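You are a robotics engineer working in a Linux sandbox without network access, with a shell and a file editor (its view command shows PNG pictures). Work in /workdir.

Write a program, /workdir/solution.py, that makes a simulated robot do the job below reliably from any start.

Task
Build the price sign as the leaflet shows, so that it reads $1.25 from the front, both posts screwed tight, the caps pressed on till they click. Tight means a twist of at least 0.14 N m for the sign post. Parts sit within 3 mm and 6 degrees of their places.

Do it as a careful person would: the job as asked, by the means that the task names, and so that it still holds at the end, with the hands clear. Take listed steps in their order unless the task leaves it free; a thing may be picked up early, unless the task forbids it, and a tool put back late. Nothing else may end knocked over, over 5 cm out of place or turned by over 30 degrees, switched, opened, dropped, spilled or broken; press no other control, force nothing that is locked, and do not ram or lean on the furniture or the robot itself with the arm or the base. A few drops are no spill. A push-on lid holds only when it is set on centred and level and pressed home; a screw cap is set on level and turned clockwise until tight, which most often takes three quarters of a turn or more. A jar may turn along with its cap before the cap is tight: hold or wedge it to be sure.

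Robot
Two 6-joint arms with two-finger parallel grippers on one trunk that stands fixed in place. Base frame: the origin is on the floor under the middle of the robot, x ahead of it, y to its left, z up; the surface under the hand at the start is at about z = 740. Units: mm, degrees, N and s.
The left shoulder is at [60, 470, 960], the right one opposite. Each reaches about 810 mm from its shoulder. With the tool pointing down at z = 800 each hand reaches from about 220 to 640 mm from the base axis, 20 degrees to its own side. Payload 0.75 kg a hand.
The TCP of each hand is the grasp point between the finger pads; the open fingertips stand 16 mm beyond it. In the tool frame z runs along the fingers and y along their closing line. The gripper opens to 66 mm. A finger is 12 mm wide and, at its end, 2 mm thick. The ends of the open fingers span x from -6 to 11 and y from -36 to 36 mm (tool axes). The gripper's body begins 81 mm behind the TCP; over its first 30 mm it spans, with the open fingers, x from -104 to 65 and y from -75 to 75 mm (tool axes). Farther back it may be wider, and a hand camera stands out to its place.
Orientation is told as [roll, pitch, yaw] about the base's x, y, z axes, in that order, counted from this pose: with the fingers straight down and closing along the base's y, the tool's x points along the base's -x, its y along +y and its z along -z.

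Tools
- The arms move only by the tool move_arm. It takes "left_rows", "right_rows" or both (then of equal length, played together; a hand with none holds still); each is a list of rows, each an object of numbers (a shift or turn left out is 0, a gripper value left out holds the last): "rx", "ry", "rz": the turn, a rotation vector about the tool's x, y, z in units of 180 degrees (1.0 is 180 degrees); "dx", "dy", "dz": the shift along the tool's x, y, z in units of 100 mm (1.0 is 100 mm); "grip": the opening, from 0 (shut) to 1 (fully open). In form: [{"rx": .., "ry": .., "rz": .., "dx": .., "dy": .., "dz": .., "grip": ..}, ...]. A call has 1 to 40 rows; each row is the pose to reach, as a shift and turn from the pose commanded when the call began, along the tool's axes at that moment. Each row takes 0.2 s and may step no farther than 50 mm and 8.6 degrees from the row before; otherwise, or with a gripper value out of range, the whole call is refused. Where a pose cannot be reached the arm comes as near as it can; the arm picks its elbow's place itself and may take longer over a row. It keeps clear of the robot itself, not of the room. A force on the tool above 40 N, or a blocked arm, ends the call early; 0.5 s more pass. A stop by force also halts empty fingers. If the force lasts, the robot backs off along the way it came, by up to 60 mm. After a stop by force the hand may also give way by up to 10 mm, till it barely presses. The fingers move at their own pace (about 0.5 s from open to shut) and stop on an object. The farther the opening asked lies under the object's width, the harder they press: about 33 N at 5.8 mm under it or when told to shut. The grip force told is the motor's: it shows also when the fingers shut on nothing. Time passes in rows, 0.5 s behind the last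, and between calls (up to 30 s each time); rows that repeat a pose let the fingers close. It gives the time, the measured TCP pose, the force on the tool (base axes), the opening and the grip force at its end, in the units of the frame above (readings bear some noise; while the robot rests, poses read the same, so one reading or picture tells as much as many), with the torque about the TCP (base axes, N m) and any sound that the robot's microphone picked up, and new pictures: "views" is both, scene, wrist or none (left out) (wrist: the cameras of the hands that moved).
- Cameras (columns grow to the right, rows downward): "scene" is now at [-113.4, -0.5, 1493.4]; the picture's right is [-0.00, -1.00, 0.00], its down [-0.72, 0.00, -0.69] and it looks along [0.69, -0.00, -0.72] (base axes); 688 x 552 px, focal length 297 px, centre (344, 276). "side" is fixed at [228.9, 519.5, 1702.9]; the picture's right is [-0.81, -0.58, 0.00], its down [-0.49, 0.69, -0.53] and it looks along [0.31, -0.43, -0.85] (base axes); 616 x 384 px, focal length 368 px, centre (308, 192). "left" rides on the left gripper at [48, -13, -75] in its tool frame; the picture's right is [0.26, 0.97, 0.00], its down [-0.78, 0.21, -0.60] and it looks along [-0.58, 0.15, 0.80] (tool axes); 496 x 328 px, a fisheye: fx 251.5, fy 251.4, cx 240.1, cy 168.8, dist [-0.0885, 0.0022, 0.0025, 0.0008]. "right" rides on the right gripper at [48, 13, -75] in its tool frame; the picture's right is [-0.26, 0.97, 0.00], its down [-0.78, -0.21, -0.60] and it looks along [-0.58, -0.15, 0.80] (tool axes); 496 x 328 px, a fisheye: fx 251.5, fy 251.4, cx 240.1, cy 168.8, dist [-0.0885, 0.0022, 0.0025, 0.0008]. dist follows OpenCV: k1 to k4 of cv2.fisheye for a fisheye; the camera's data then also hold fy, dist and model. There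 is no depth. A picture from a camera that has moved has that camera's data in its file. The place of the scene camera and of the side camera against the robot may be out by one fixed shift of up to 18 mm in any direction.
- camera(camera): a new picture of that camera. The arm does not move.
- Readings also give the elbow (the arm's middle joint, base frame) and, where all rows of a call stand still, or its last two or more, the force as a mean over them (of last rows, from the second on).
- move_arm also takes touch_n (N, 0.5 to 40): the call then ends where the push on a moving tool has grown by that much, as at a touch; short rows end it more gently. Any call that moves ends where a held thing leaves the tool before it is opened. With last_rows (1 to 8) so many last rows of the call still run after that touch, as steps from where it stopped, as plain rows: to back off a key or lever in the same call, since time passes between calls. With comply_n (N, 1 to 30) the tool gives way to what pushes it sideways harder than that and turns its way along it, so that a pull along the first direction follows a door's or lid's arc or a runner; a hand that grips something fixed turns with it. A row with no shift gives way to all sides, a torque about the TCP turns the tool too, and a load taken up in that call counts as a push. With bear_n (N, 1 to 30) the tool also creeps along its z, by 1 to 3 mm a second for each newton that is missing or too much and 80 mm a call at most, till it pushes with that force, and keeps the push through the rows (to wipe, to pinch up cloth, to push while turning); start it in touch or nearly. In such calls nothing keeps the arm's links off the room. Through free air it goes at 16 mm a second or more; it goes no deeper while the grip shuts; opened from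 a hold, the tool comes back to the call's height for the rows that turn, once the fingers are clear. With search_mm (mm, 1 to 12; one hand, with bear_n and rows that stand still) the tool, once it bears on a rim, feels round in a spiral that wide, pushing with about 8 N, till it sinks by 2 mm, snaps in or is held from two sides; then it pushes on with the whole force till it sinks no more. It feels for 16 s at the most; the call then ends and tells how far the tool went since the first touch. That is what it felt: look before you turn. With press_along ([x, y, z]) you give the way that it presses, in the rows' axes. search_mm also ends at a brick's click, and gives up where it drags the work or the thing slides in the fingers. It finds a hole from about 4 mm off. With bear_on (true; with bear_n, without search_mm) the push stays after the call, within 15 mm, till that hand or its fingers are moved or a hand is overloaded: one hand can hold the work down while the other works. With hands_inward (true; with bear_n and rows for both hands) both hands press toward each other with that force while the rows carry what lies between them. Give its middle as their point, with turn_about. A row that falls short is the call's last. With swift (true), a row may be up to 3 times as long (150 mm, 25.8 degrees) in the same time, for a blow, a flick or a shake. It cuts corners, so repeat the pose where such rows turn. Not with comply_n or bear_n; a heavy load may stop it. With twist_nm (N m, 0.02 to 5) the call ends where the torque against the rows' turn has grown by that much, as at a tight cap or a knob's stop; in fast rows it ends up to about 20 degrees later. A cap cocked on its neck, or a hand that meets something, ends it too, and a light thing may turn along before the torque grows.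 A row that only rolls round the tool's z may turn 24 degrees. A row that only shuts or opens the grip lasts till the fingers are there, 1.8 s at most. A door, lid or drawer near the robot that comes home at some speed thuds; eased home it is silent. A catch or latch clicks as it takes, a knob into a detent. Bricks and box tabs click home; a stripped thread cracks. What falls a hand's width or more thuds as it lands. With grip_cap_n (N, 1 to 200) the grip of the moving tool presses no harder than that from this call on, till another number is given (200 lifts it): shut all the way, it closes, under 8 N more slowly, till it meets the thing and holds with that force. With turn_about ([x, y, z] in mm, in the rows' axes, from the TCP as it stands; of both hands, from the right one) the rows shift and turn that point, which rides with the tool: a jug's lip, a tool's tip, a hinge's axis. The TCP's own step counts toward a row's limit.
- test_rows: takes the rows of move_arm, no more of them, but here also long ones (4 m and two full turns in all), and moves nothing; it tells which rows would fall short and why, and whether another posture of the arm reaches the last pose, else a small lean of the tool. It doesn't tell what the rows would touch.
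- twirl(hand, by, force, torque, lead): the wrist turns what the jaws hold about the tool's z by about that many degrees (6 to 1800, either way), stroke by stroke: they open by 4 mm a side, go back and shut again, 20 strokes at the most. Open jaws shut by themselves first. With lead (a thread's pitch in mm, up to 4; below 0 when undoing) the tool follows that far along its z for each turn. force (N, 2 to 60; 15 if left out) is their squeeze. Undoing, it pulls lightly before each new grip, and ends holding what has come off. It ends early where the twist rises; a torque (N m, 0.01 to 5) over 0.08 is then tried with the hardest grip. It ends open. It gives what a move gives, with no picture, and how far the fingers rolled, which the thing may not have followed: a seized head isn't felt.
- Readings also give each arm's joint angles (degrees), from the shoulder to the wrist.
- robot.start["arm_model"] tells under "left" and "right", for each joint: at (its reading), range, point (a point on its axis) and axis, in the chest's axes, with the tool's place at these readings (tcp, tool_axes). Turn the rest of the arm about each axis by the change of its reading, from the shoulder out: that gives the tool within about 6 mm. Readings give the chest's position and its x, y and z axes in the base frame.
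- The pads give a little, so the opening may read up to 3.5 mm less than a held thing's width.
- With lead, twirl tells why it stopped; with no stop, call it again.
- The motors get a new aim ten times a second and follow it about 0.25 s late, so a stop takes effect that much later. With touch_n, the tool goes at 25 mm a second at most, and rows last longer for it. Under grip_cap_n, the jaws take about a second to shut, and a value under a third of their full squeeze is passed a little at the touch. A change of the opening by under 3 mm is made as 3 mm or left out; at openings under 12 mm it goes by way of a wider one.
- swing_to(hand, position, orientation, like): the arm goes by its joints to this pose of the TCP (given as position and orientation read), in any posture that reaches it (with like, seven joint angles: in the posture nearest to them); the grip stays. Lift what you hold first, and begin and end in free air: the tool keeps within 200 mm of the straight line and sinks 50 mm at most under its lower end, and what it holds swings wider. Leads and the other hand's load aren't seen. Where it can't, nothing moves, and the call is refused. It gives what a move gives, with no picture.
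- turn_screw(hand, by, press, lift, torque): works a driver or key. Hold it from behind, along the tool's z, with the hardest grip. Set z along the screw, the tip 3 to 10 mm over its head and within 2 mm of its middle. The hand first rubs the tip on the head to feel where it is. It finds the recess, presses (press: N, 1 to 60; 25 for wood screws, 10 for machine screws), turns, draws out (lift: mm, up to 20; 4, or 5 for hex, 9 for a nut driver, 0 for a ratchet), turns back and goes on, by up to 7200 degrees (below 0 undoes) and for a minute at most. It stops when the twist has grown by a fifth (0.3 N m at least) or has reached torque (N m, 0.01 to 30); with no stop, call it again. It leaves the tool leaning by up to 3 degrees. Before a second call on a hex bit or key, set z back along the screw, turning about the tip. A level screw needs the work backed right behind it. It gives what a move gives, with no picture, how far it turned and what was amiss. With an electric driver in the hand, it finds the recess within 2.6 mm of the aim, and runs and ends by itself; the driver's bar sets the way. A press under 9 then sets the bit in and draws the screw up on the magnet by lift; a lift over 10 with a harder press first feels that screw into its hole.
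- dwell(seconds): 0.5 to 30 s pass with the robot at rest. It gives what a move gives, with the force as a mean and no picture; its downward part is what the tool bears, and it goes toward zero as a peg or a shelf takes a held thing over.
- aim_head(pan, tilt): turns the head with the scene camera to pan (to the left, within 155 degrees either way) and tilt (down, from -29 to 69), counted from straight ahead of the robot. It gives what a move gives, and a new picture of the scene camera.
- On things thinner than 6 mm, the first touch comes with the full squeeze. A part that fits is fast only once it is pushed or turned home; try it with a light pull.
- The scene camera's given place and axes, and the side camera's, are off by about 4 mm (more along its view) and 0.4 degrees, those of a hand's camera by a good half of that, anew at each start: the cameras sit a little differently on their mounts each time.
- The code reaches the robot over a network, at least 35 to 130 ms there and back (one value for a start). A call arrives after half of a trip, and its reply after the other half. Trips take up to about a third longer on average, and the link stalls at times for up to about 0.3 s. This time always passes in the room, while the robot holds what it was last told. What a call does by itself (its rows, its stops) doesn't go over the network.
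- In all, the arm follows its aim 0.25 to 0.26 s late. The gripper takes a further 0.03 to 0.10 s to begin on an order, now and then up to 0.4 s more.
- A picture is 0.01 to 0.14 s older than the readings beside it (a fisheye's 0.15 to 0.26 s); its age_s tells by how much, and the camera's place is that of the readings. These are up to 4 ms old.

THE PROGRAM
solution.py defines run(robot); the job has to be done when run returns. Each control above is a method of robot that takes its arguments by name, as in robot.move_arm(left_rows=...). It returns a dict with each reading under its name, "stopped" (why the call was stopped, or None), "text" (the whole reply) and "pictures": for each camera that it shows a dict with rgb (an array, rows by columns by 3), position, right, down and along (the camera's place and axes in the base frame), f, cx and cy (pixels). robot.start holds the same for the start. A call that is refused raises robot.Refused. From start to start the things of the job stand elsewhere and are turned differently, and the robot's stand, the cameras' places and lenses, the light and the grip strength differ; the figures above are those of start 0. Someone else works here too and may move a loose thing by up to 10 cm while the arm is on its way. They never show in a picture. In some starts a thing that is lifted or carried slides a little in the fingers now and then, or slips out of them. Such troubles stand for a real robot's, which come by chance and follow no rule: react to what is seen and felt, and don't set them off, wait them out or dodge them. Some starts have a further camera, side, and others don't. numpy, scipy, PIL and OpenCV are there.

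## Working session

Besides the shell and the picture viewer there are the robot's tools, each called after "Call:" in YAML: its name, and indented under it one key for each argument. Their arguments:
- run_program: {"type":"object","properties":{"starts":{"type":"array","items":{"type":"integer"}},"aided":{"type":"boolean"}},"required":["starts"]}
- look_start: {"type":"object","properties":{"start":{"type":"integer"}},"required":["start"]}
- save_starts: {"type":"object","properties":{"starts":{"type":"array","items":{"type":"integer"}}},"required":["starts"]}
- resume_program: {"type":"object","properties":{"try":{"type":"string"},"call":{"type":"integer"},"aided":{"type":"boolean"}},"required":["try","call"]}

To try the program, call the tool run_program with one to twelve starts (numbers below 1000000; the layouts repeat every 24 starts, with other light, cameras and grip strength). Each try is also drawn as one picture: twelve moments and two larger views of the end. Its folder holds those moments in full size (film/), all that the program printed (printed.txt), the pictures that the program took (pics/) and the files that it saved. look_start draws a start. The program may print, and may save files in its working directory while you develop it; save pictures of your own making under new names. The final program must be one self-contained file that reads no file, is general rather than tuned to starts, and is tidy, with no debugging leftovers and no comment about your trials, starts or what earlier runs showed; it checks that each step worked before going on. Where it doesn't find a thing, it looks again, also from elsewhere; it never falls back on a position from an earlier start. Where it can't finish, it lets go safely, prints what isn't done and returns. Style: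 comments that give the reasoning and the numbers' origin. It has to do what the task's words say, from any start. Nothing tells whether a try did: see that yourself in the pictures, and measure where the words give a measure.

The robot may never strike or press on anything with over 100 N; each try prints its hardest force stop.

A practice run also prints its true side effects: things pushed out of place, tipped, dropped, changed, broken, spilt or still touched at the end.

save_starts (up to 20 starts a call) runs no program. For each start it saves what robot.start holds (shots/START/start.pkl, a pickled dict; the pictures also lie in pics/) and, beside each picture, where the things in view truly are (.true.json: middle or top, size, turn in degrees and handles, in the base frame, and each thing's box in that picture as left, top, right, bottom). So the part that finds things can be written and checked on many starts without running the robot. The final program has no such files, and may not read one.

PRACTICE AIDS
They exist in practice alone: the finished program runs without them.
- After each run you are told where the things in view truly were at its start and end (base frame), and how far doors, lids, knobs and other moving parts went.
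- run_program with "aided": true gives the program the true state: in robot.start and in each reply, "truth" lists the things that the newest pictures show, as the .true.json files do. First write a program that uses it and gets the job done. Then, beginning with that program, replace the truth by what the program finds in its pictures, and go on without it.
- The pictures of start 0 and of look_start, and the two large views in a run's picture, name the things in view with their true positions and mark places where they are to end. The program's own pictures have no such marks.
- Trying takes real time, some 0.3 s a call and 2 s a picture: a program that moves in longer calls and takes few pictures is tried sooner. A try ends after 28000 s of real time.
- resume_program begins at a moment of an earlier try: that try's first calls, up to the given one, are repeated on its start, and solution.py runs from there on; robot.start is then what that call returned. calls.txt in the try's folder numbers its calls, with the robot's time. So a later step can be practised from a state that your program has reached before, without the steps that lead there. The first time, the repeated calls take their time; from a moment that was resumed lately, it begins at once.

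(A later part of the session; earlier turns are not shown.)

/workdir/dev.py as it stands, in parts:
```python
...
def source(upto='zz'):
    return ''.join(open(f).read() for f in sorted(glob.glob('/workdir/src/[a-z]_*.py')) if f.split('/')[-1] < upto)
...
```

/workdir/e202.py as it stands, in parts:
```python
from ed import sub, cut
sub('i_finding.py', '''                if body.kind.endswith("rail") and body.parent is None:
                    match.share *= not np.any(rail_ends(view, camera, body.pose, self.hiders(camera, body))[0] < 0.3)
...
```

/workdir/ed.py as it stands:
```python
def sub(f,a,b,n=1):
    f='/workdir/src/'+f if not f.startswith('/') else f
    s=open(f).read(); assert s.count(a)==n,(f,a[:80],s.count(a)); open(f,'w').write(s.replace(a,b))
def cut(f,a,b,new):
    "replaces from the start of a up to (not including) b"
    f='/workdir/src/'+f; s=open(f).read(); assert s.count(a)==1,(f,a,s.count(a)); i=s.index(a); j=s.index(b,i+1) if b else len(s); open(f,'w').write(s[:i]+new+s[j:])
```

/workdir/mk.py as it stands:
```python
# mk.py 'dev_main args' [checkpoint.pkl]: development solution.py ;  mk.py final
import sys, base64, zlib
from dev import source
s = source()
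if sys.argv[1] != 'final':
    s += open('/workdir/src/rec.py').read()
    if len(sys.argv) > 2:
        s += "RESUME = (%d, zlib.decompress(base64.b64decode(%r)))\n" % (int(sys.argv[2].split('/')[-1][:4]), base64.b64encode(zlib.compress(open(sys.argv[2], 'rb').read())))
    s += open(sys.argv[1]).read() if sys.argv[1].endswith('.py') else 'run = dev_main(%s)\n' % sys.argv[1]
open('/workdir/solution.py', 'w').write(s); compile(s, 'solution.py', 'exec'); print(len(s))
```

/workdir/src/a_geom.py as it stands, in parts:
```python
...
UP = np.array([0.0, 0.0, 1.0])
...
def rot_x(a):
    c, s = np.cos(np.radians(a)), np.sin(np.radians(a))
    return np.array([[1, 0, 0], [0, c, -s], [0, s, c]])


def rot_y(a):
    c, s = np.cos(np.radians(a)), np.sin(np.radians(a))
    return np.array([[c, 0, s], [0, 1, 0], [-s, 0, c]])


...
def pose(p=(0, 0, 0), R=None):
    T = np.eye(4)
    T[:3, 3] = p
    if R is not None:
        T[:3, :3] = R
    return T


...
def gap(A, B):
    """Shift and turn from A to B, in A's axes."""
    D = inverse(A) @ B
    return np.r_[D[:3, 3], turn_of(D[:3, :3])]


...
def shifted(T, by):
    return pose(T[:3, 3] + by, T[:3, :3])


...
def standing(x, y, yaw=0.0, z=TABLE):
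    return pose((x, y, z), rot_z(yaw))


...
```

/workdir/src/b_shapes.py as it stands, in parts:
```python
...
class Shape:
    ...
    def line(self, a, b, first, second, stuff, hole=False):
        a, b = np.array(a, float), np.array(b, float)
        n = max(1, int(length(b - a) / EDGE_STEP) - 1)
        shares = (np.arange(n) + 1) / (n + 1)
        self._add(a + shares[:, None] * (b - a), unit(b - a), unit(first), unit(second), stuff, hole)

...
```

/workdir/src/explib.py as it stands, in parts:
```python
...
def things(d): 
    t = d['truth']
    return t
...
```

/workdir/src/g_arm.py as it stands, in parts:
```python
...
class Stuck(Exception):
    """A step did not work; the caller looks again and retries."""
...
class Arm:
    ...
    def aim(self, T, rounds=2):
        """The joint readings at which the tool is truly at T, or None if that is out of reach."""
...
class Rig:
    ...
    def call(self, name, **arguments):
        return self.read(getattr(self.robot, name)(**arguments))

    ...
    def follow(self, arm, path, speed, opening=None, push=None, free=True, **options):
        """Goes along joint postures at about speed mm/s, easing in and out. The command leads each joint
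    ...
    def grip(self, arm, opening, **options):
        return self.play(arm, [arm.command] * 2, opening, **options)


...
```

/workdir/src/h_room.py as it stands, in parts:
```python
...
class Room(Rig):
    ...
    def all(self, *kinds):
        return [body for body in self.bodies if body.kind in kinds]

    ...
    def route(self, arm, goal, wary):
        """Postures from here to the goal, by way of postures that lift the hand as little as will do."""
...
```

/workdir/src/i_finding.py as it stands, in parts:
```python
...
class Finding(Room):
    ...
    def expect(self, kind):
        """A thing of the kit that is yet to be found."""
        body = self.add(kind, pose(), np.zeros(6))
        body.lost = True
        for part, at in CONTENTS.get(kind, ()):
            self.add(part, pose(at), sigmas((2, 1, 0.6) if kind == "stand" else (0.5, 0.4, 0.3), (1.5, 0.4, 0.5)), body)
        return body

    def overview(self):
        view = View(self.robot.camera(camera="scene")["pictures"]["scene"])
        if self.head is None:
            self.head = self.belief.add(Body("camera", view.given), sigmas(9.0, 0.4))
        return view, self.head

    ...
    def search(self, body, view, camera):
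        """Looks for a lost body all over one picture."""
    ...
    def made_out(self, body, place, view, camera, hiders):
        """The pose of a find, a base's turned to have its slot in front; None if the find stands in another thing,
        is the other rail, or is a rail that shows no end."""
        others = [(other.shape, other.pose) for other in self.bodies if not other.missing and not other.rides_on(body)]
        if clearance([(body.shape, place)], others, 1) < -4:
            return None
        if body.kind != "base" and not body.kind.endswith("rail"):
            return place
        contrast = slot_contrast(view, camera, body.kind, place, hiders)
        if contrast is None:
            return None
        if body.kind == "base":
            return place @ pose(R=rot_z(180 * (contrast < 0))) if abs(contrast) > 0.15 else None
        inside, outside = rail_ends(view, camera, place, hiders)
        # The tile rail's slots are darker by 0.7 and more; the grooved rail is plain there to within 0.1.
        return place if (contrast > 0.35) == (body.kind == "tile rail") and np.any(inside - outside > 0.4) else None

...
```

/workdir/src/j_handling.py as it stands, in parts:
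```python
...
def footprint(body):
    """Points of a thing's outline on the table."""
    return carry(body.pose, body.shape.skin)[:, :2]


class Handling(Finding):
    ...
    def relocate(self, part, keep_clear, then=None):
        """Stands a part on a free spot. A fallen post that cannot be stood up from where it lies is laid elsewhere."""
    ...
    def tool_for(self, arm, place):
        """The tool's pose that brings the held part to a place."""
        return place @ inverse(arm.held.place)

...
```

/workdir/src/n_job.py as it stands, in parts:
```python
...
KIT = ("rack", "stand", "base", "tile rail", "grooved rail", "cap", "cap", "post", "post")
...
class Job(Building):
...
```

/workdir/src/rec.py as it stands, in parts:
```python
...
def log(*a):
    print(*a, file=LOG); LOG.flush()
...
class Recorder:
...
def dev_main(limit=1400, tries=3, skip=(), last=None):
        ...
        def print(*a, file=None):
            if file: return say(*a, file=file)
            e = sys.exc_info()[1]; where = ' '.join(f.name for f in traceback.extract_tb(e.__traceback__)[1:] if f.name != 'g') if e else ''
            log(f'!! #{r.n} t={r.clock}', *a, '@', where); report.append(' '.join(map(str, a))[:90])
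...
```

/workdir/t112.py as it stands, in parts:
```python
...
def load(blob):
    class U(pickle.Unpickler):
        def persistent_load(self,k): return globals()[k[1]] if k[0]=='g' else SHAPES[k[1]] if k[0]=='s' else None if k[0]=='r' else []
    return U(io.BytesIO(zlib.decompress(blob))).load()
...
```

```bash
cd /workdir; cat > t118.py <<'EOF'
# survey of the saved start pictures: which rails are found, with and without the end check
from dev import *; exec(source()); from lay import things
class Rb:
    class Refused(Exception): pass
    def __init__(s,st): s.start=st
    def camera(s,camera): return s.start
ends0=rail_ends
for s in map(int,sys.argv[1:]):
    st=pickle.load(open(f'shots/{s}/start.pkl','rb')); out=''
    for check in (0,1):
        seen=[]
        def rail_ends(*a):
            e=ends0(*a); seen.append(e[0]-e[1]); return e if check else np.array([[1,1],[0,0.]])
        J=Job(Rb(st))
        for k in KIT: J.expect(k)
        v=J.overview()
        for kind in ('rack','stand','base','tile rail','grooved rail'): J.search(J.all(kind)[0],*v)
        for kind in ('tile rail','grooved rail'):
            b=J.all(kind)[0]; t=[t for t in things(s) if t['name']==kind][0]
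            out+=' | '+('lost' if b.lost else '%5.1f %5.1f'%tuple(gap(standing(*t['centre'][:2],t['yaw']),b.pose)[:2]))
        out+=' ||'
    print(s,out,np.round(seen,2).tolist(),flush=True)
EOF
export OMP_NUM_THREADS=1; (python t118.py $(seq 0 11) > /tmp/a.txt 2>&1 &  python t118.py $(seq 12 23) > /tmp/b.txt 2>&1; wait); cat /tmp/a.txt /tmp/b.txt | cut -c1-200
```

```text
0  |  -7.9  -4.3 |   9.4   3.1 || |  -7.9  -4.3 |   9.4   3.1 || [[1.0, 1.0], [1.0, 1.0], [0.8100000023841858, 0.25999999046325684], [1.0, 1.0], [0.2199999988079071, 0.7799999713897705], [1.0, 1.0], [
1  |   6.6   6.7 |  -4.9  -7.9 || |   6.6   6.7 |  -4.9  -7.9 || [[1.0, 1.0], [1.0, 1.0], [1.0, 1.0], [0.49000000953674316, 0.7200000286102295], [1.0, 1.0], [1.0, 1.0], [0.7099999785423279, 0.31999999
2  |  -4.5 -10.2 |   9.0   5.8 || |  -4.5 -10.2 |   9.0   5.8 || [[1.0, 1.0], [1.0, 1.0], [1.0, 1.0], [1.0, 1.0], [0.5, 0.49000000953674316], [1.0, 1.0], [1.0, 1.0], [0.5199999809265137, 0.52999997138
3  |   6.4  14.7 |  -2.4 -15.7 || |   6.4  14.7 |  -2.4 -15.7 || [[1.0, 1.0], [1.0, 1.0], [1.0, 1.0], [0.5, 0.28999999165534973], [0.44999998807907104, 0.6600000262260437], [1.0, 1.0], [0.519999980926
4  |  -6.6 -10.4 |  -1.4  14.9 || |  -6.6 -10.4 |  -1.4  14.9 || [[1.0, 1.0], [1.0, 1.0], [0.7599999904632568, 0.3400000035762787], [1.0, 1.0], [1.0, 1.0], [1.0, 1.0], [1.0, 1.0], [1.0, 1.0], [0.62999
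5  |  14.8   7.2 |  14.9  -2.8 || |  14.8   7.2 |  14.9  -2.8 || [[1.0, 1.0], [1.0, 1.0], [0.7699999809265137, 0.0], [1.0, 0.0], [1.0, 1.0], [1.0, 1.0], [1.0, 1.0], [1.0, 1.0]]
6  | -12.3   3.1 |  -6.4 -12.5 || | -12.3   3.1 |  -6.4 -12.5 || [[1.0, nan], [1.0, nan], [0.66, 0.2], [1.0, nan], [0.89, 0.63], [1.0, nan], [1.0, nan], [0.67, 0.14], [0.66, 0.18], [1.0, nan]]
7  |  13.6  -1.4 | -13.6   3.2 || |  13.6  -1.4 | -13.6   3.2 || [[1.0, 1.0], [1.0, 1.0], [1.0, 1.0], [1.0, 1.0], [1.0, 1.0], [1.0, 1.0], [1.0, 1.0], [0.5, 0.5799999833106995], [0.5099999904632568, 0.
8  |  19.2   2.3 |  -2.8 -16.8 || |  19.2   2.3 |  -2.8 -16.8 || [[1.0, 0.38999998569488525], [1.0, 1.0], [0.0, 0.9100000262260437], [0.5600000023841858, -0.12999999523162842], [1.0, 1.0], [1.0, 1.0],
9  |  -0.5   7.9 | -12.1  -1.0 || |  -0.5   7.9 | -12.1  -1.0 || [[1.0, 0.36], [1.0, 1.0], [0.52, nan], [1.0, 1.0], [1.0, 0.47], [1.0, 0.49], [0.45, nan], [1.0, 0.47], [1.0, 0.47]]
10  |  -8.7  12.5 |  15.6  -2.6 || |  -8.7  12.5 |  15.6  -2.6 || [[1.0, 1.0], [0.9900000095367432, 1.0], [1.0, 1.0], [-0.17000000178813934, 0.6499999761581421], [1.0, 1.0], [1.0, 1.0], [1.0, 1.0], [0
11  | lost |   9.3  -3.2 || | lost |   9.3  -3.2 || [[1.0, 1.0], [1.0, 1.0]]
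12  |  12.3  -2.1 |  12.7   2.0 || |  12.3  -2.1 |  12.7   2.0 || [[1.0, 1.0], [1.0, 1.0], [1.0, 1.0], [0.4399999976158142, 0.49000000953674316], [0.7900000214576721, 0.2800000011920929], [1.0, 1.0], 
13  |  -9.9   2.7 |   9.9  -4.9 || |  -9.9   2.7 |   9.9  -4.9 || [[1.0, 1.0], [1.0, 1.0], [0.800000011920929, 0.33000001311302185], [1.0, 1.0], [0.7599999904632568, 0.3100000023841858], [1.0, 1.0], [
14  |   3.6   1.4 |   1.8   2.2 || |   3.6   1.4 |   1.8   2.2 || [[1.0, 1.0], [1.0, 1.0], [1.0, 1.0], [1.0, 1.0], [1.0, 1.0], [1.0, 1.0], [1.0, 1.0], [0.27000001072883606, 0.6700000166893005], [0.610
15  |  -5.7   6.1 |  -9.1  -4.0 || |  -5.7   6.1 |  -9.1  -4.0 || [[1.0, nan], [1.0, 0.7], [0.9, 0.71], [0.0, nan], [0.57, nan], [1.0, 0.66], [0.56, nan], [1.0, 0.62], [1.0, 0.66]]
16  | -10.9  -1.4 | -10.3   2.4 || | -10.9  -1.4 | -10.3   2.4 || [[1.0, 1.0], [1.0, 1.0], [1.0, 1.0], [1.0, 1.0], [1.0, 1.0], [nan, 1.0]]
17  |   2.2  12.6 |   6.7   9.5 || |   2.2  12.6 |   6.7   9.5 || [[1.0, 1.0], [1.0, 1.0], [1.0, 0.9399999976158142], [1.0, 1.0], [1.0, 1.0], [1.0, 1.0], [0.9599999785423279, 0.9200000166893005], [1.0
18  |   6.7  18.4 |  -2.6  17.8 || |   6.7  18.4 |  -2.6  17.8 || [[1.0, 1.0], [1.0, 1.0], [1.0, 1.0], [0.2800000011920929, 0.5899999737739563], [1.0, 1.0], [1.0, 1.0], [0.6299999952316284, 0.30000001
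19  |   4.3 -11.9 |  12.2   1.8 || |   4.3 -11.9 |  12.2   1.8 || [[1.0, 1.0], [1.0, 1.0], [0.6800000071525574, 0.3400000035762787], [0.9900000095367432, 1.0], [0.44999998807907104, 0.6800000071525574
20  |   1.8   6.0 |  -6.8  -3.6 || |   1.8   6.0 |  -6.8  -3.6 || [[1.0, 1.0], [1.0, 1.0], [1.0, 1.0], [1.0, 1.0], [1.0, 1.0], [1.0, 1.0], [0.8700000047683716, 0.5899999737739563], [1.0, 1.0], [0.3199
21  |   8.3   8.2 |   8.7   7.2 || |   8.3   8.2 |   8.7   7.2 || [[1.0, 1.0], [1.0, 1.0], [1.0, 1.0], [1.0, 1.0], [1.0, 0.03999999910593033], [1.0, 1.0], [1.0, 0.7799999713897705], [1.0, 0.9800000190
22  | -11.4 -13.7 | -12.2 -14.0 || | -11.4 -13.7 | -12.2 -14.0 || [[1.0, 1.0], [1.0, 1.0], [1.0, 1.0], [0.30000001192092896, 0.4699999988079071], [1.0, 1.0], [1.0, 1.0], [1.0, 1.0], [1.0, 1.0], [0.529
23  | lost |   6.3   5.7 || | lost |   6.3   5.7 || [[1.0, 0.09000000357627869], [0.4300000071525574, 1.0], [1.0, 1.0], [1.0, 0.2800000011920929], [1.0, 0.10000000149011612], [1.0, 0.20999999344348907
```

```bash
cd /workdir; python - <<'EOF'
from ed import sub
sub('i_finding.py','np.any(inside - outside > 0.4)','np.any(inside - outside > 0.5)')
EOF
grep -H '^!!' runs/0[123]*/log.txt | grep -v '^runs/02[6-9]\|^runs/03[01]' | grep -i 'slipped' | cut -c1-220; echo; grep -H "slipped" runs/025*/printed.txt runs/032*/printed.txt; echo; grep -h '^!!' runs/02[234]*/log.txt runs/033*/log.txt | sed 's/^!! #[0-9]* t=[0-9.]* //; s/ @.*//; s/[0-9.]* mm/N mm/' | sed "s/'.'/X/" | sort | uniq -c | sort -rn | head -50; cat runs/025*/printed.txt runs/032*/printed.txt | sed "s/'.'/X/" | sort | uniq -c | sort -rn
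```

```text
runs/016_start47/log.txt:!! #356 t=557.0 the tile rail: the tile rail has slipped out @ hang_rail fetch_for fetch take check_hold
runs/018_start55/log.txt:!! #605 t=849.1 bringing the grooved rail within reach: the grooved rail has slipped out @ gather_rail relocate take check_hold
runs/022_start87/log.txt:!! #415 t=658.9 the tile rail: the tile rail has slipped out @ hang_rail fetch_for fetch take check_hold

runs/025_start133/printed.txt:screwing on the left post: the post has slipped out

     12 the tile X: the tile is not where it was
      8 the tile rail: the tile rail is not where it was
      7 bringing the base within reach: the base is not where it was
      6 screwing on the right post: the post cannot be moved from where it is
      6 screwing on the right post: no grip on the post suits
      6 bringing the base within reach: something is no longer where it was
      5 the tile X: no free path for the right arm
      2 the right cap: the cap is not where it was
      2 the header card: a straight move is out of reach
      1 the tile rail: the tile rail has slipped out
      1 the tile rail: the right arm was stopped: stopped in row 5 (right hand): the held thing left the tool; the commanded pose is now the measured one
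      1 the tile rail: the left arm was stopped: stopped in row 4 (left hand): the held thing left the tool; the commanded pose is now the measured one
      1 the tile X: a straight move is out of reach
      1 the left cap: the cap is not where it was
      1 screwing on the right post: the post ran into something
      1 screwing on the right post: the post is not where it was
      1 bringing the base within reach: the tile rail is not where it was
     22 The sign is built and reads $1.25
      6 the header card: the header card is not where it was
      5 screwing on the left post: the post is not found
      4 bringing the base within reach: the base is not where it was
      2 the tile rail: the tile rail is not where it was
      2 the header card: a straight move is out of reach
      1 the right cap: the cap is not where it was
      1 the left cap: the fingers shut to 0.0 mm on the cap
      1 screwing on the right post: the left arm was stopped: stopped in row 29 (left hand): the force on the tool passed its limit at 46 N (the readings are from after the stop); the commanded pose is now the measured one
      1 screwing on the left post: the post has slipped out
      1 bringing the grooved rail within reach: the right arm was stopped: stopped in row 13 (right hand): the held thing left the tool; the commanded pose is now the measured one
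      1 bringing the grooved rail within reach: the left arm was stopped: stopped in row 8 (left hand): the held thing left the tool; the commanded pose is now the measured one
      1 bringing the base within reach: the tile rail is not where it was
      1 bringing the base within reach: the cap is not where it was
      1 Not done: the header card, setting the header upright, the foot card, a last look at the header
      1 Not done: screwing on the left post, tightening the right post, tightening the left post, the tile rail, bringing the grooved rail within reach, the tile X, the tile '1', the tile '.', the tile '2', the tile '5', the grooved rail, the right cap, the left cap, the header card, setting the header upright, the foot card, a last look at the header
```

```bash
cd /workdir; for f in $(grep -l "left the tool\|slipped out" runs/01[6-9]*/log.txt runs/02[0-4]*/log.txt runs/033*/log.txt); do echo "== $f"; grep -n -m1 -B4 "left the tool" $f | cut -c1-250 | grep -v "look #"; done; grep -n "left the tool" runs/032*/calls.txt runs/025*/calls.txt | cut -c1-300
```

```text
== runs/016_start25/log.txt
46- >pull #63 t=92.4 (0, array([ 620.67,   61.3 , -105.16]), array([376.21, 142.55, -25.06]), 17)
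49- <clasp #75 t=107.8 ('stud', 7.4, 28.6)
50:  #77 t=111.4 move_arm left {} -> p[601.0, 177.8, 773.1] F[0.4, 0.3, 1.1] T[0.21, 0.07, 0.1] w0.0 | stopped in row 5 (left hand): the held thing left the tool; the commanded pose is now the measured one
== runs/016_start27/log.txt
474-  #417 t=635.9 dwell right {} -> p[339.8, -89.4, 783.9] F[1.0, 1.8, -6.3] T[0.22, -0.08, -0.03] w21.4 | stops so far: 1
476- <take #418 t=635.9 (21.4, '[1.00 0.29 -0.09 0.68 0.30 -0.04]')
477- >set_down #418 t=635.9 ('right', 'tile rail', array([300., -20., -75.]))
478:  #419 t=639.6 move_arm right {} -> p[342.8, -60.1, 859.7] F[-0.5, -1.5, -0.7] T[0.09, -0.18, 0.03] w0.0 | stops so far: 1 / stopped in row 8 (right hand): the held thing left the tool; the commanded pose is now the measured one
== runs/016_start38/log.txt
47- >pull #45 t=75.0 (0, array([513.85,  83.96,  -9.36]), array([357.51, 131.59, -12.78]), 8)
50- <clasp #55 t=92.3 ('stud', 7.4, 33.1)
51:  #62 t=103.2 move_arm left {} -> p[244.0, 170.1, 773.1] F[1.5, 0.4, 0.1] T[0.19, 0.05, -0.02] w0.0 | stopped in row 3 (left hand): the held thing left the tool; the commanded pose is now the measured one
== runs/016_start47/log.txt
445-  #352 t=552.4 move_arm left {} -> p[295.4, 6.0, 762.4] F[1.5, -2.9, 3.3] T[0.26, 0.04, -0.03] w40.6 | stops so far: 1
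446-  #353 t=553.1 move_arm left {} -> p[294.7, 6.8, 762.0] F[-0.7, 1.9, 1.7] T[-0.15, -0.19, -0.05] w40.6 | stops so far: 1
447-  #354 t=554.3 move_arm left {} -> p[294.5, 7.0, 762.0] F[-1.5, 1.5, 1.9] T[-0.24, -0.14, -0.03] w21.4 | stops so far: 1
448- <clasp #354 t=554.3 ('tile rail', 21.4, 32.9)
449:  #355 t=556.3 move_arm left {} -> p[293.6, 7.8, 785.1] F[-2.7, 4.9, 0.9] T[-0.2, -0.08, -0.03] w0.0 | stops so far: 1 / stopped in row 5 (left hand): the held thing left the tool; the commanded pose is now the measured one
== runs/018_start48/log.txt
43- >pull #70 t=118.3 (0, array([532.36,  56.58, -36.53]), array([365.54, 132.59, -26.14]), 9)
46- <clasp #78 t=131.1 ('stud', 7.2, 20.9)
47:  #83 t=140.0 move_arm left {} -> p[309.0, 163.4, 769.5] F[-0.8, 0.5, -0.1] T[0.07, -0.02, -0.05] w0.0 | stopped in row 5 (left hand): the held thing left the tool; the commanded pose is now the measured one
== runs/018_start55/log.txt
532- >take #592 t=827.2 ('right', 'grooved rail', array([ 0.,  0., 11.]), 0, 0, 'est [ 352.2 -177.   751.2] true@592 [352.0, -173.0, 751.0] yaw 110.0 tilt 0')
535- <clasp #603 t=845.6 ('grooved rail', 21.6, 33.5)
536:  #604 t=848.2 move_arm right {} -> p[352.4, -172.8, 786.4] F[1.5, 2.5, -0.4] T[-0.01, -0.03, 0.04] w0.0 | stopped in row 6 (right hand): the held thing left the tool; the commanded pose is now the measured one
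== runs/020_start66/log.txt
87- >pull #192 t=292.9 (1, array([427.07, 100.78,  20.04]), array([353.17, 104.76, -14.85]), 11)
90- <clasp #200 t=306.2 ('stud', 7.3, 32.9)
91:  #204 t=312.7 move_arm left {} -> p[528.0, 46.5, 786.8] F[-2.1, 1.9, -0.6] T[-0.14, -0.2, -0.04] w0.0 | stopped in row 5 (left hand): the held thing left the tool; the commanded pose is now the measured one
== runs/020_start69/log.txt
28- >pull #27 t=45.2 (0, array([ 462.48,   60.  , -127.99]), array([343.73, 112.04, -36.96]), 22)
31- <clasp #38 t=61.6 ('stud', 7.4, 32.6)
32:  #49 t=79.5 move_arm left {} -> p[262.6, 67.7, 774.6] F[-0.6, 1.5, 0.0] T[-0.1, -0.1, -0.05] w0.0 | stopped in row 4 (left hand): the held thing left the tool; the commanded pose is now the measured one
== runs/021_start76/log.txt
30- >pull #40 t=60.3 (0, array([572.3 , 103.72, -13.1 ]), array([364.32, 117.14, -23.6 ]), 11)
33- <clasp #50 t=73.6 ('stud', 7.2, 33.5)
34:  #53 t=79.2 move_arm left {} -> p[376.3, 152.0, 771.3] F[1.3, -2.0, 0.2] T[0.17, 0.15, -0.04] w0.0 | stopped in row 6 (left hand): the held thing left the tool; the commanded pose is now the measured one
== runs/021_start80/log.txt
42- >pull #96 t=156.9 (1, array([263.6 ,  92.59, -88.21]), array([343.47, 111.54, -36.98]), 11)
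45- <clasp #106 t=170.6 ('stud', 7.2, 22.0)
46:  #110 t=177.3 move_arm left {} -> p[394.3, 7.1, 776.7] F[-1.2, 0.8, 0.1] T[-0.06, 0.06, 0.05] w0.0 | stopped in row 3 (left hand): the held thing left the tool; the commanded pose is now the measured one
== runs/021_start83/log.txt
53- >pull #90 t=142.7 (1, array([277.8 ,  87.06, -96.1 ]), array([345.59, 107.98, -36.86]), 14)
56- <clasp #99 t=157.3 ('stud', 7.2, 33.1)
57:  #109 t=172.3 move_arm left {} -> p[480.7, 43.9, 777.0] F[-1.3, 2.7, 0.7] T[-0.19, -0.04, 0.01] w0.0 | stopped in row 1 (left hand): the held thing left the tool; the commanded pose is now the measured one
== runs/022_start86/log.txt
30- >pull #41 t=70.5 (0, array([492.73,  93.87,  -7.79]), array([351.25, 114.07, -34.17]), 9)
33- <clasp #53 t=98.3 ('stud', 7.2, 33.3)
34:  #56 t=102.4 move_arm left {} -> p[329.0, 152.4, 772.9] F[0.1, -0.6, -0.4] T[-0.03, -0.07, -0.06] w0.0 | stopped in row 1 (left hand): the held thing left the tool; the commanded pose is now the measured one
== runs/022_start87/log.txt
230- >take #400 t=633.1 ('left', 'tile rail', array([ 0.,  0., 11.]), 0, 15, 'est [298.7 -19.4 750.2]')
233- <clasp #413 t=655.9 ('tile rail', 21.0, 32.7)
234:  #414 t=658.2 move_arm left {} -> p[300.2, -18.6, 785.3] F[1.3, -4.7, 0.7] T[0.26, 0.09, -0.04] w0.0 | stopped in row 6 (left hand): the held thing left the tool; the commanded pose is now the measured one
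== runs/022_start93/log.txt
25- >pull #24 t=43.0 (0, array([ 460.38,   62.45, -127.88]), array([346.78, 106.87, -32.77]), 24)
28- <clasp #34 t=61.8 ('stud', 7.4, 32.9)
29:  #44 t=79.0 move_arm left {} -> p[280.5, 81.7, 771.3] F[-1.8, 2.7, -0.1] T[-0.17, -0.18, -0.06] w0.0 | stopped in row 5 (left hand): the held thing left the tool; the commanded pose is now the measured one
== runs/023_start109/log.txt
53- >pull #77 t=116.4 (1, array([400.36,  35.4 ,  41.47]), array([356.54, 110.03, -19.1 ]), 14)
56- <clasp #87 t=129.8 ('stud', 7.4, 33.1)
57:  #88 t=132.3 move_arm left {} -> p[461.8, 60.9, 785.5] F[-0.9, 2.2, -0.4] T[-0.1, -0.13, -0.03] w0.0 | stopped in row 5 (left hand): the held thing left the tool; the commanded pose is now the measured one
== runs/023_start110/log.txt
27- >pull #27 t=44.3 (0, array([512.29,  81.57,  -9.49]), array([355.48, 122.22, -23.93]), 9)
30- <clasp #36 t=61.5 ('stud', 7.2, 32.6)
31:  #39 t=67.0 move_arm left {} -> p[334.6, 162.8, 770.9] F[-0.5, -0.2, -1.4] T[0.02, -0.05, -0.04] w0.0 | stopped in row 5 (left hand): the held thing left the tool; the commanded pose is now the measured one
== runs/023_start114/log.txt
41- >pull #68 t=110.0 (1, array([631.53,  67.03,  97.7 ]), array([353.46,  94.31, -12.8 ]), 30)
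44- <clasp #78 t=126.5 ('stud', 7.2, 33.0)
45:  #82 t=132.9 move_arm left {} -> p[628.8, 84.9, 794.3] F[-1.5, 0.7, 0.1] T[0.01, 0.09, 0.03] w0.0 | stopped in row 6 (left hand): the held thing left the tool; the commanded pose is now the measured one
== runs/024_start121/log.txt
37- >pull #63 t=101.0 (0, array([593.97,  68.03, -97.12]), array([352.26, 122.12, -30.51]), 16)
40- <clasp #71 t=112.2 ('stud', 7.2, 33.0)
41:  #75 t=119.5 move_arm left {} -> p[512.8, 173.0, 773.2] F[-4.0, 2.2, -0.2] T[-0.19, -0.2, 0.04] w0.0 | stopped in row 6 (left hand): the held thing left the tool; the commanded pose is now the measured one
== runs/024_start124/log.txt
32- >pull #41 t=68.2 (0, array([578.95, 118.3 , -12.73]), array([354.76, 123.87, -27.54]), 12)
35- <clasp #53 t=83.8 ('stud', 7.2, 33.6)
36:  #56 t=89.0 move_arm left {} -> p[380.5, 152.6, 772.0] F[1.1, -1.2, 0.9] T[0.18, 0.13, -0.05] w0.0 | stopped in row 5 (left hand): the held thing left the tool; the commanded pose is now the measured one
== runs/024_start128/log.txt
58- >pull #129 t=197.9 (1, array([266.54,  96.22, -85.75]), array([344.75, 117.82, -34.52]), 11)
61- <clasp #139 t=211.3 ('stud', 7.0, 29.7)
62:  #147 t=226.1 move_arm left {} -> p[508.7, 97.1, 774.9] F[-6.0, 4.8, 0.2] T[-0.12, -0.2, -0.02] w0.0 | stopped in row 6 (left hand): the held thing left the tool; the commanded pose is now the measured one
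== runs/024_start131/log.txt
41- >pull #79 t=140.3 (1, array([271.99,  84.81, -92.81]), array([349.93, 112.17, -31.5 ]), 15)
44- <clasp #87 t=155.3 ('stud', 7.2, 28.2)
45:  #97 t=172.7 move_arm left {} -> p[523.5, 90.3, 778.4] F[-0.8, 0.8, 0.3] T[-0.02, -0.07, -0.05] w0.0 | stopped in row 3 (left hand): the held thing left the tool; the commanded pose is now the measured one
== runs/033_start150/log.txt
188- <clasp #287 t=477.6 ('tile rail', 21.5, 33.2)
190- <take #290 t=480.6 (21.5, '[0.31 -0.34 -0.12 -1.77 0.15 0.00]')
191:  #291 t=483.2 move_arm left {} -> p[363.2, 4.4, 820.4] F[-3.0, 5.7, -0.1] T[-0.15, -0.02, 0.03] w0.0 | stopped in row 4 (left hand): the held thing left the tool; the commanded pose is now the measured one
== runs/033_start156/log.txt
23- >pull #21 t=39.4 (1, array([459.9 ,  71.46, 176.64]), array([354.48, 112.01, 327.98]), 36)
26- <clasp #32 t=61.3 ('stud', 7.2, 27.9)
27:  #34 t=65.2 move_arm right {} -> p[325.5, 17.2, 776.0] F[-6.4, -8.2, 0.3] T[0.2, -0.18, -0.09] w0.0 | stopped in row 5 (right hand): the held thing left the tool; the commanded pose is now the measured one
== runs/033_start159/log.txt
48- >pull #98 t=169.4 (0, array([392.59, -28.1 ,  33.23]), array([349.74, 114.97, -21.53]), 13)
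51- <clasp #111 t=194.6 ('stud', 7.2, 32.7)
52:  #115 t=201.2 move_arm left {} -> p[266.8, 2.0, 776.4] F[-4.3, 6.6, 0.0] T[-0.19, -0.11, 0.1] w0.0 | stopped in row 5 (left hand): the held thing left the tool; the commanded pose is now the measured one
== runs/033_start162/log.txt
124- >pull #275 t=430.2 (0, array([567.81,   6.77,  57.13]), array([352.75,  97.9 , -13.33]), 18)
127- <clasp #285 t=448.3 ('stud', 7.2, 32.9)
128:  #291 t=459.6 move_arm right {} -> p[320.3, -38.6, 769.8] F[-2.4, -3.1, 0.1] T[0.17, -0.2, 0.01] w0.0 | stopped in row 6 (right hand): the held thing left the tool; the commanded pose is now the measured one
```

```bash
cd /workdir; cp /tmp/ex.py bak/ex_postdrop.py; cat > bak/ex_raildrop.py <<'EOF'

_set_down0, DROP = Handling.set_down, {}
def set_down(self, arm, grip, place):
    if DROP.pop('armed', None):
        rng = DROP.setdefault('rng', np.random.default_rng(int(abs(self.robot.start['left_position'][0]) * 1000)))
        q = arm.aim(self.tool_for(arm, shifted(place, 25 * UP)))
        up = self.line(arm, shifted(arm.pose, rng.choice((1, 25, 50, 75)) * UP) @ pose(R=rot_y(rng.uniform(-8, 8)) @ rot_x(rng.uniform(-5, 5))))
        if up: self.follow(arm, up, 80)
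        if rng.random() < 0.4:
            path = self.route(arm, q, True) or self.route(arm, q, False)
            if path and len(path) > 3: self.follow(arm, path[:len(path) // 3], 150)
        log('DROP at', arm.held.kind, arm.held.pose[:3, 3], arm.held.pose[:3, 2])
        self.grip(arm, 30); self.call('dwell', seconds=0.6); self.grip(arm, 0)
        r = self.robot.camera(camera='scene'); log('DROPPED', [(t['centre'], t['yaw'], t['tilt']) for t in r.get('truth') or [] if t['name'] == arm.held.kind])
        raise Stuck('dropped on purpose')
    return _set_down0(self, arm, grip, place)
Handling.set_down = set_down
_steps0 = Job.steps
def steps(self):
    s = list(_steps0(self)); yield s[0]; yield s[1]
    def job(kind, i):
        if DROP.get('n') != i: DROP['n'], DROP['armed'] = i, True
        self.relocate(self.all(kind)[0], footprint(self.base))
    for i, kind in enumerate(('tile rail', 'grooved rail') * 3):
        yield 'drop %d of the %s' % (i, kind), functools.partial(job, kind, i)
Job.steps = steps
run = dev_main(limit=900, tries=5)
EOF
python mk.py bak/ex_raildrop.py
```

```text
158866
```

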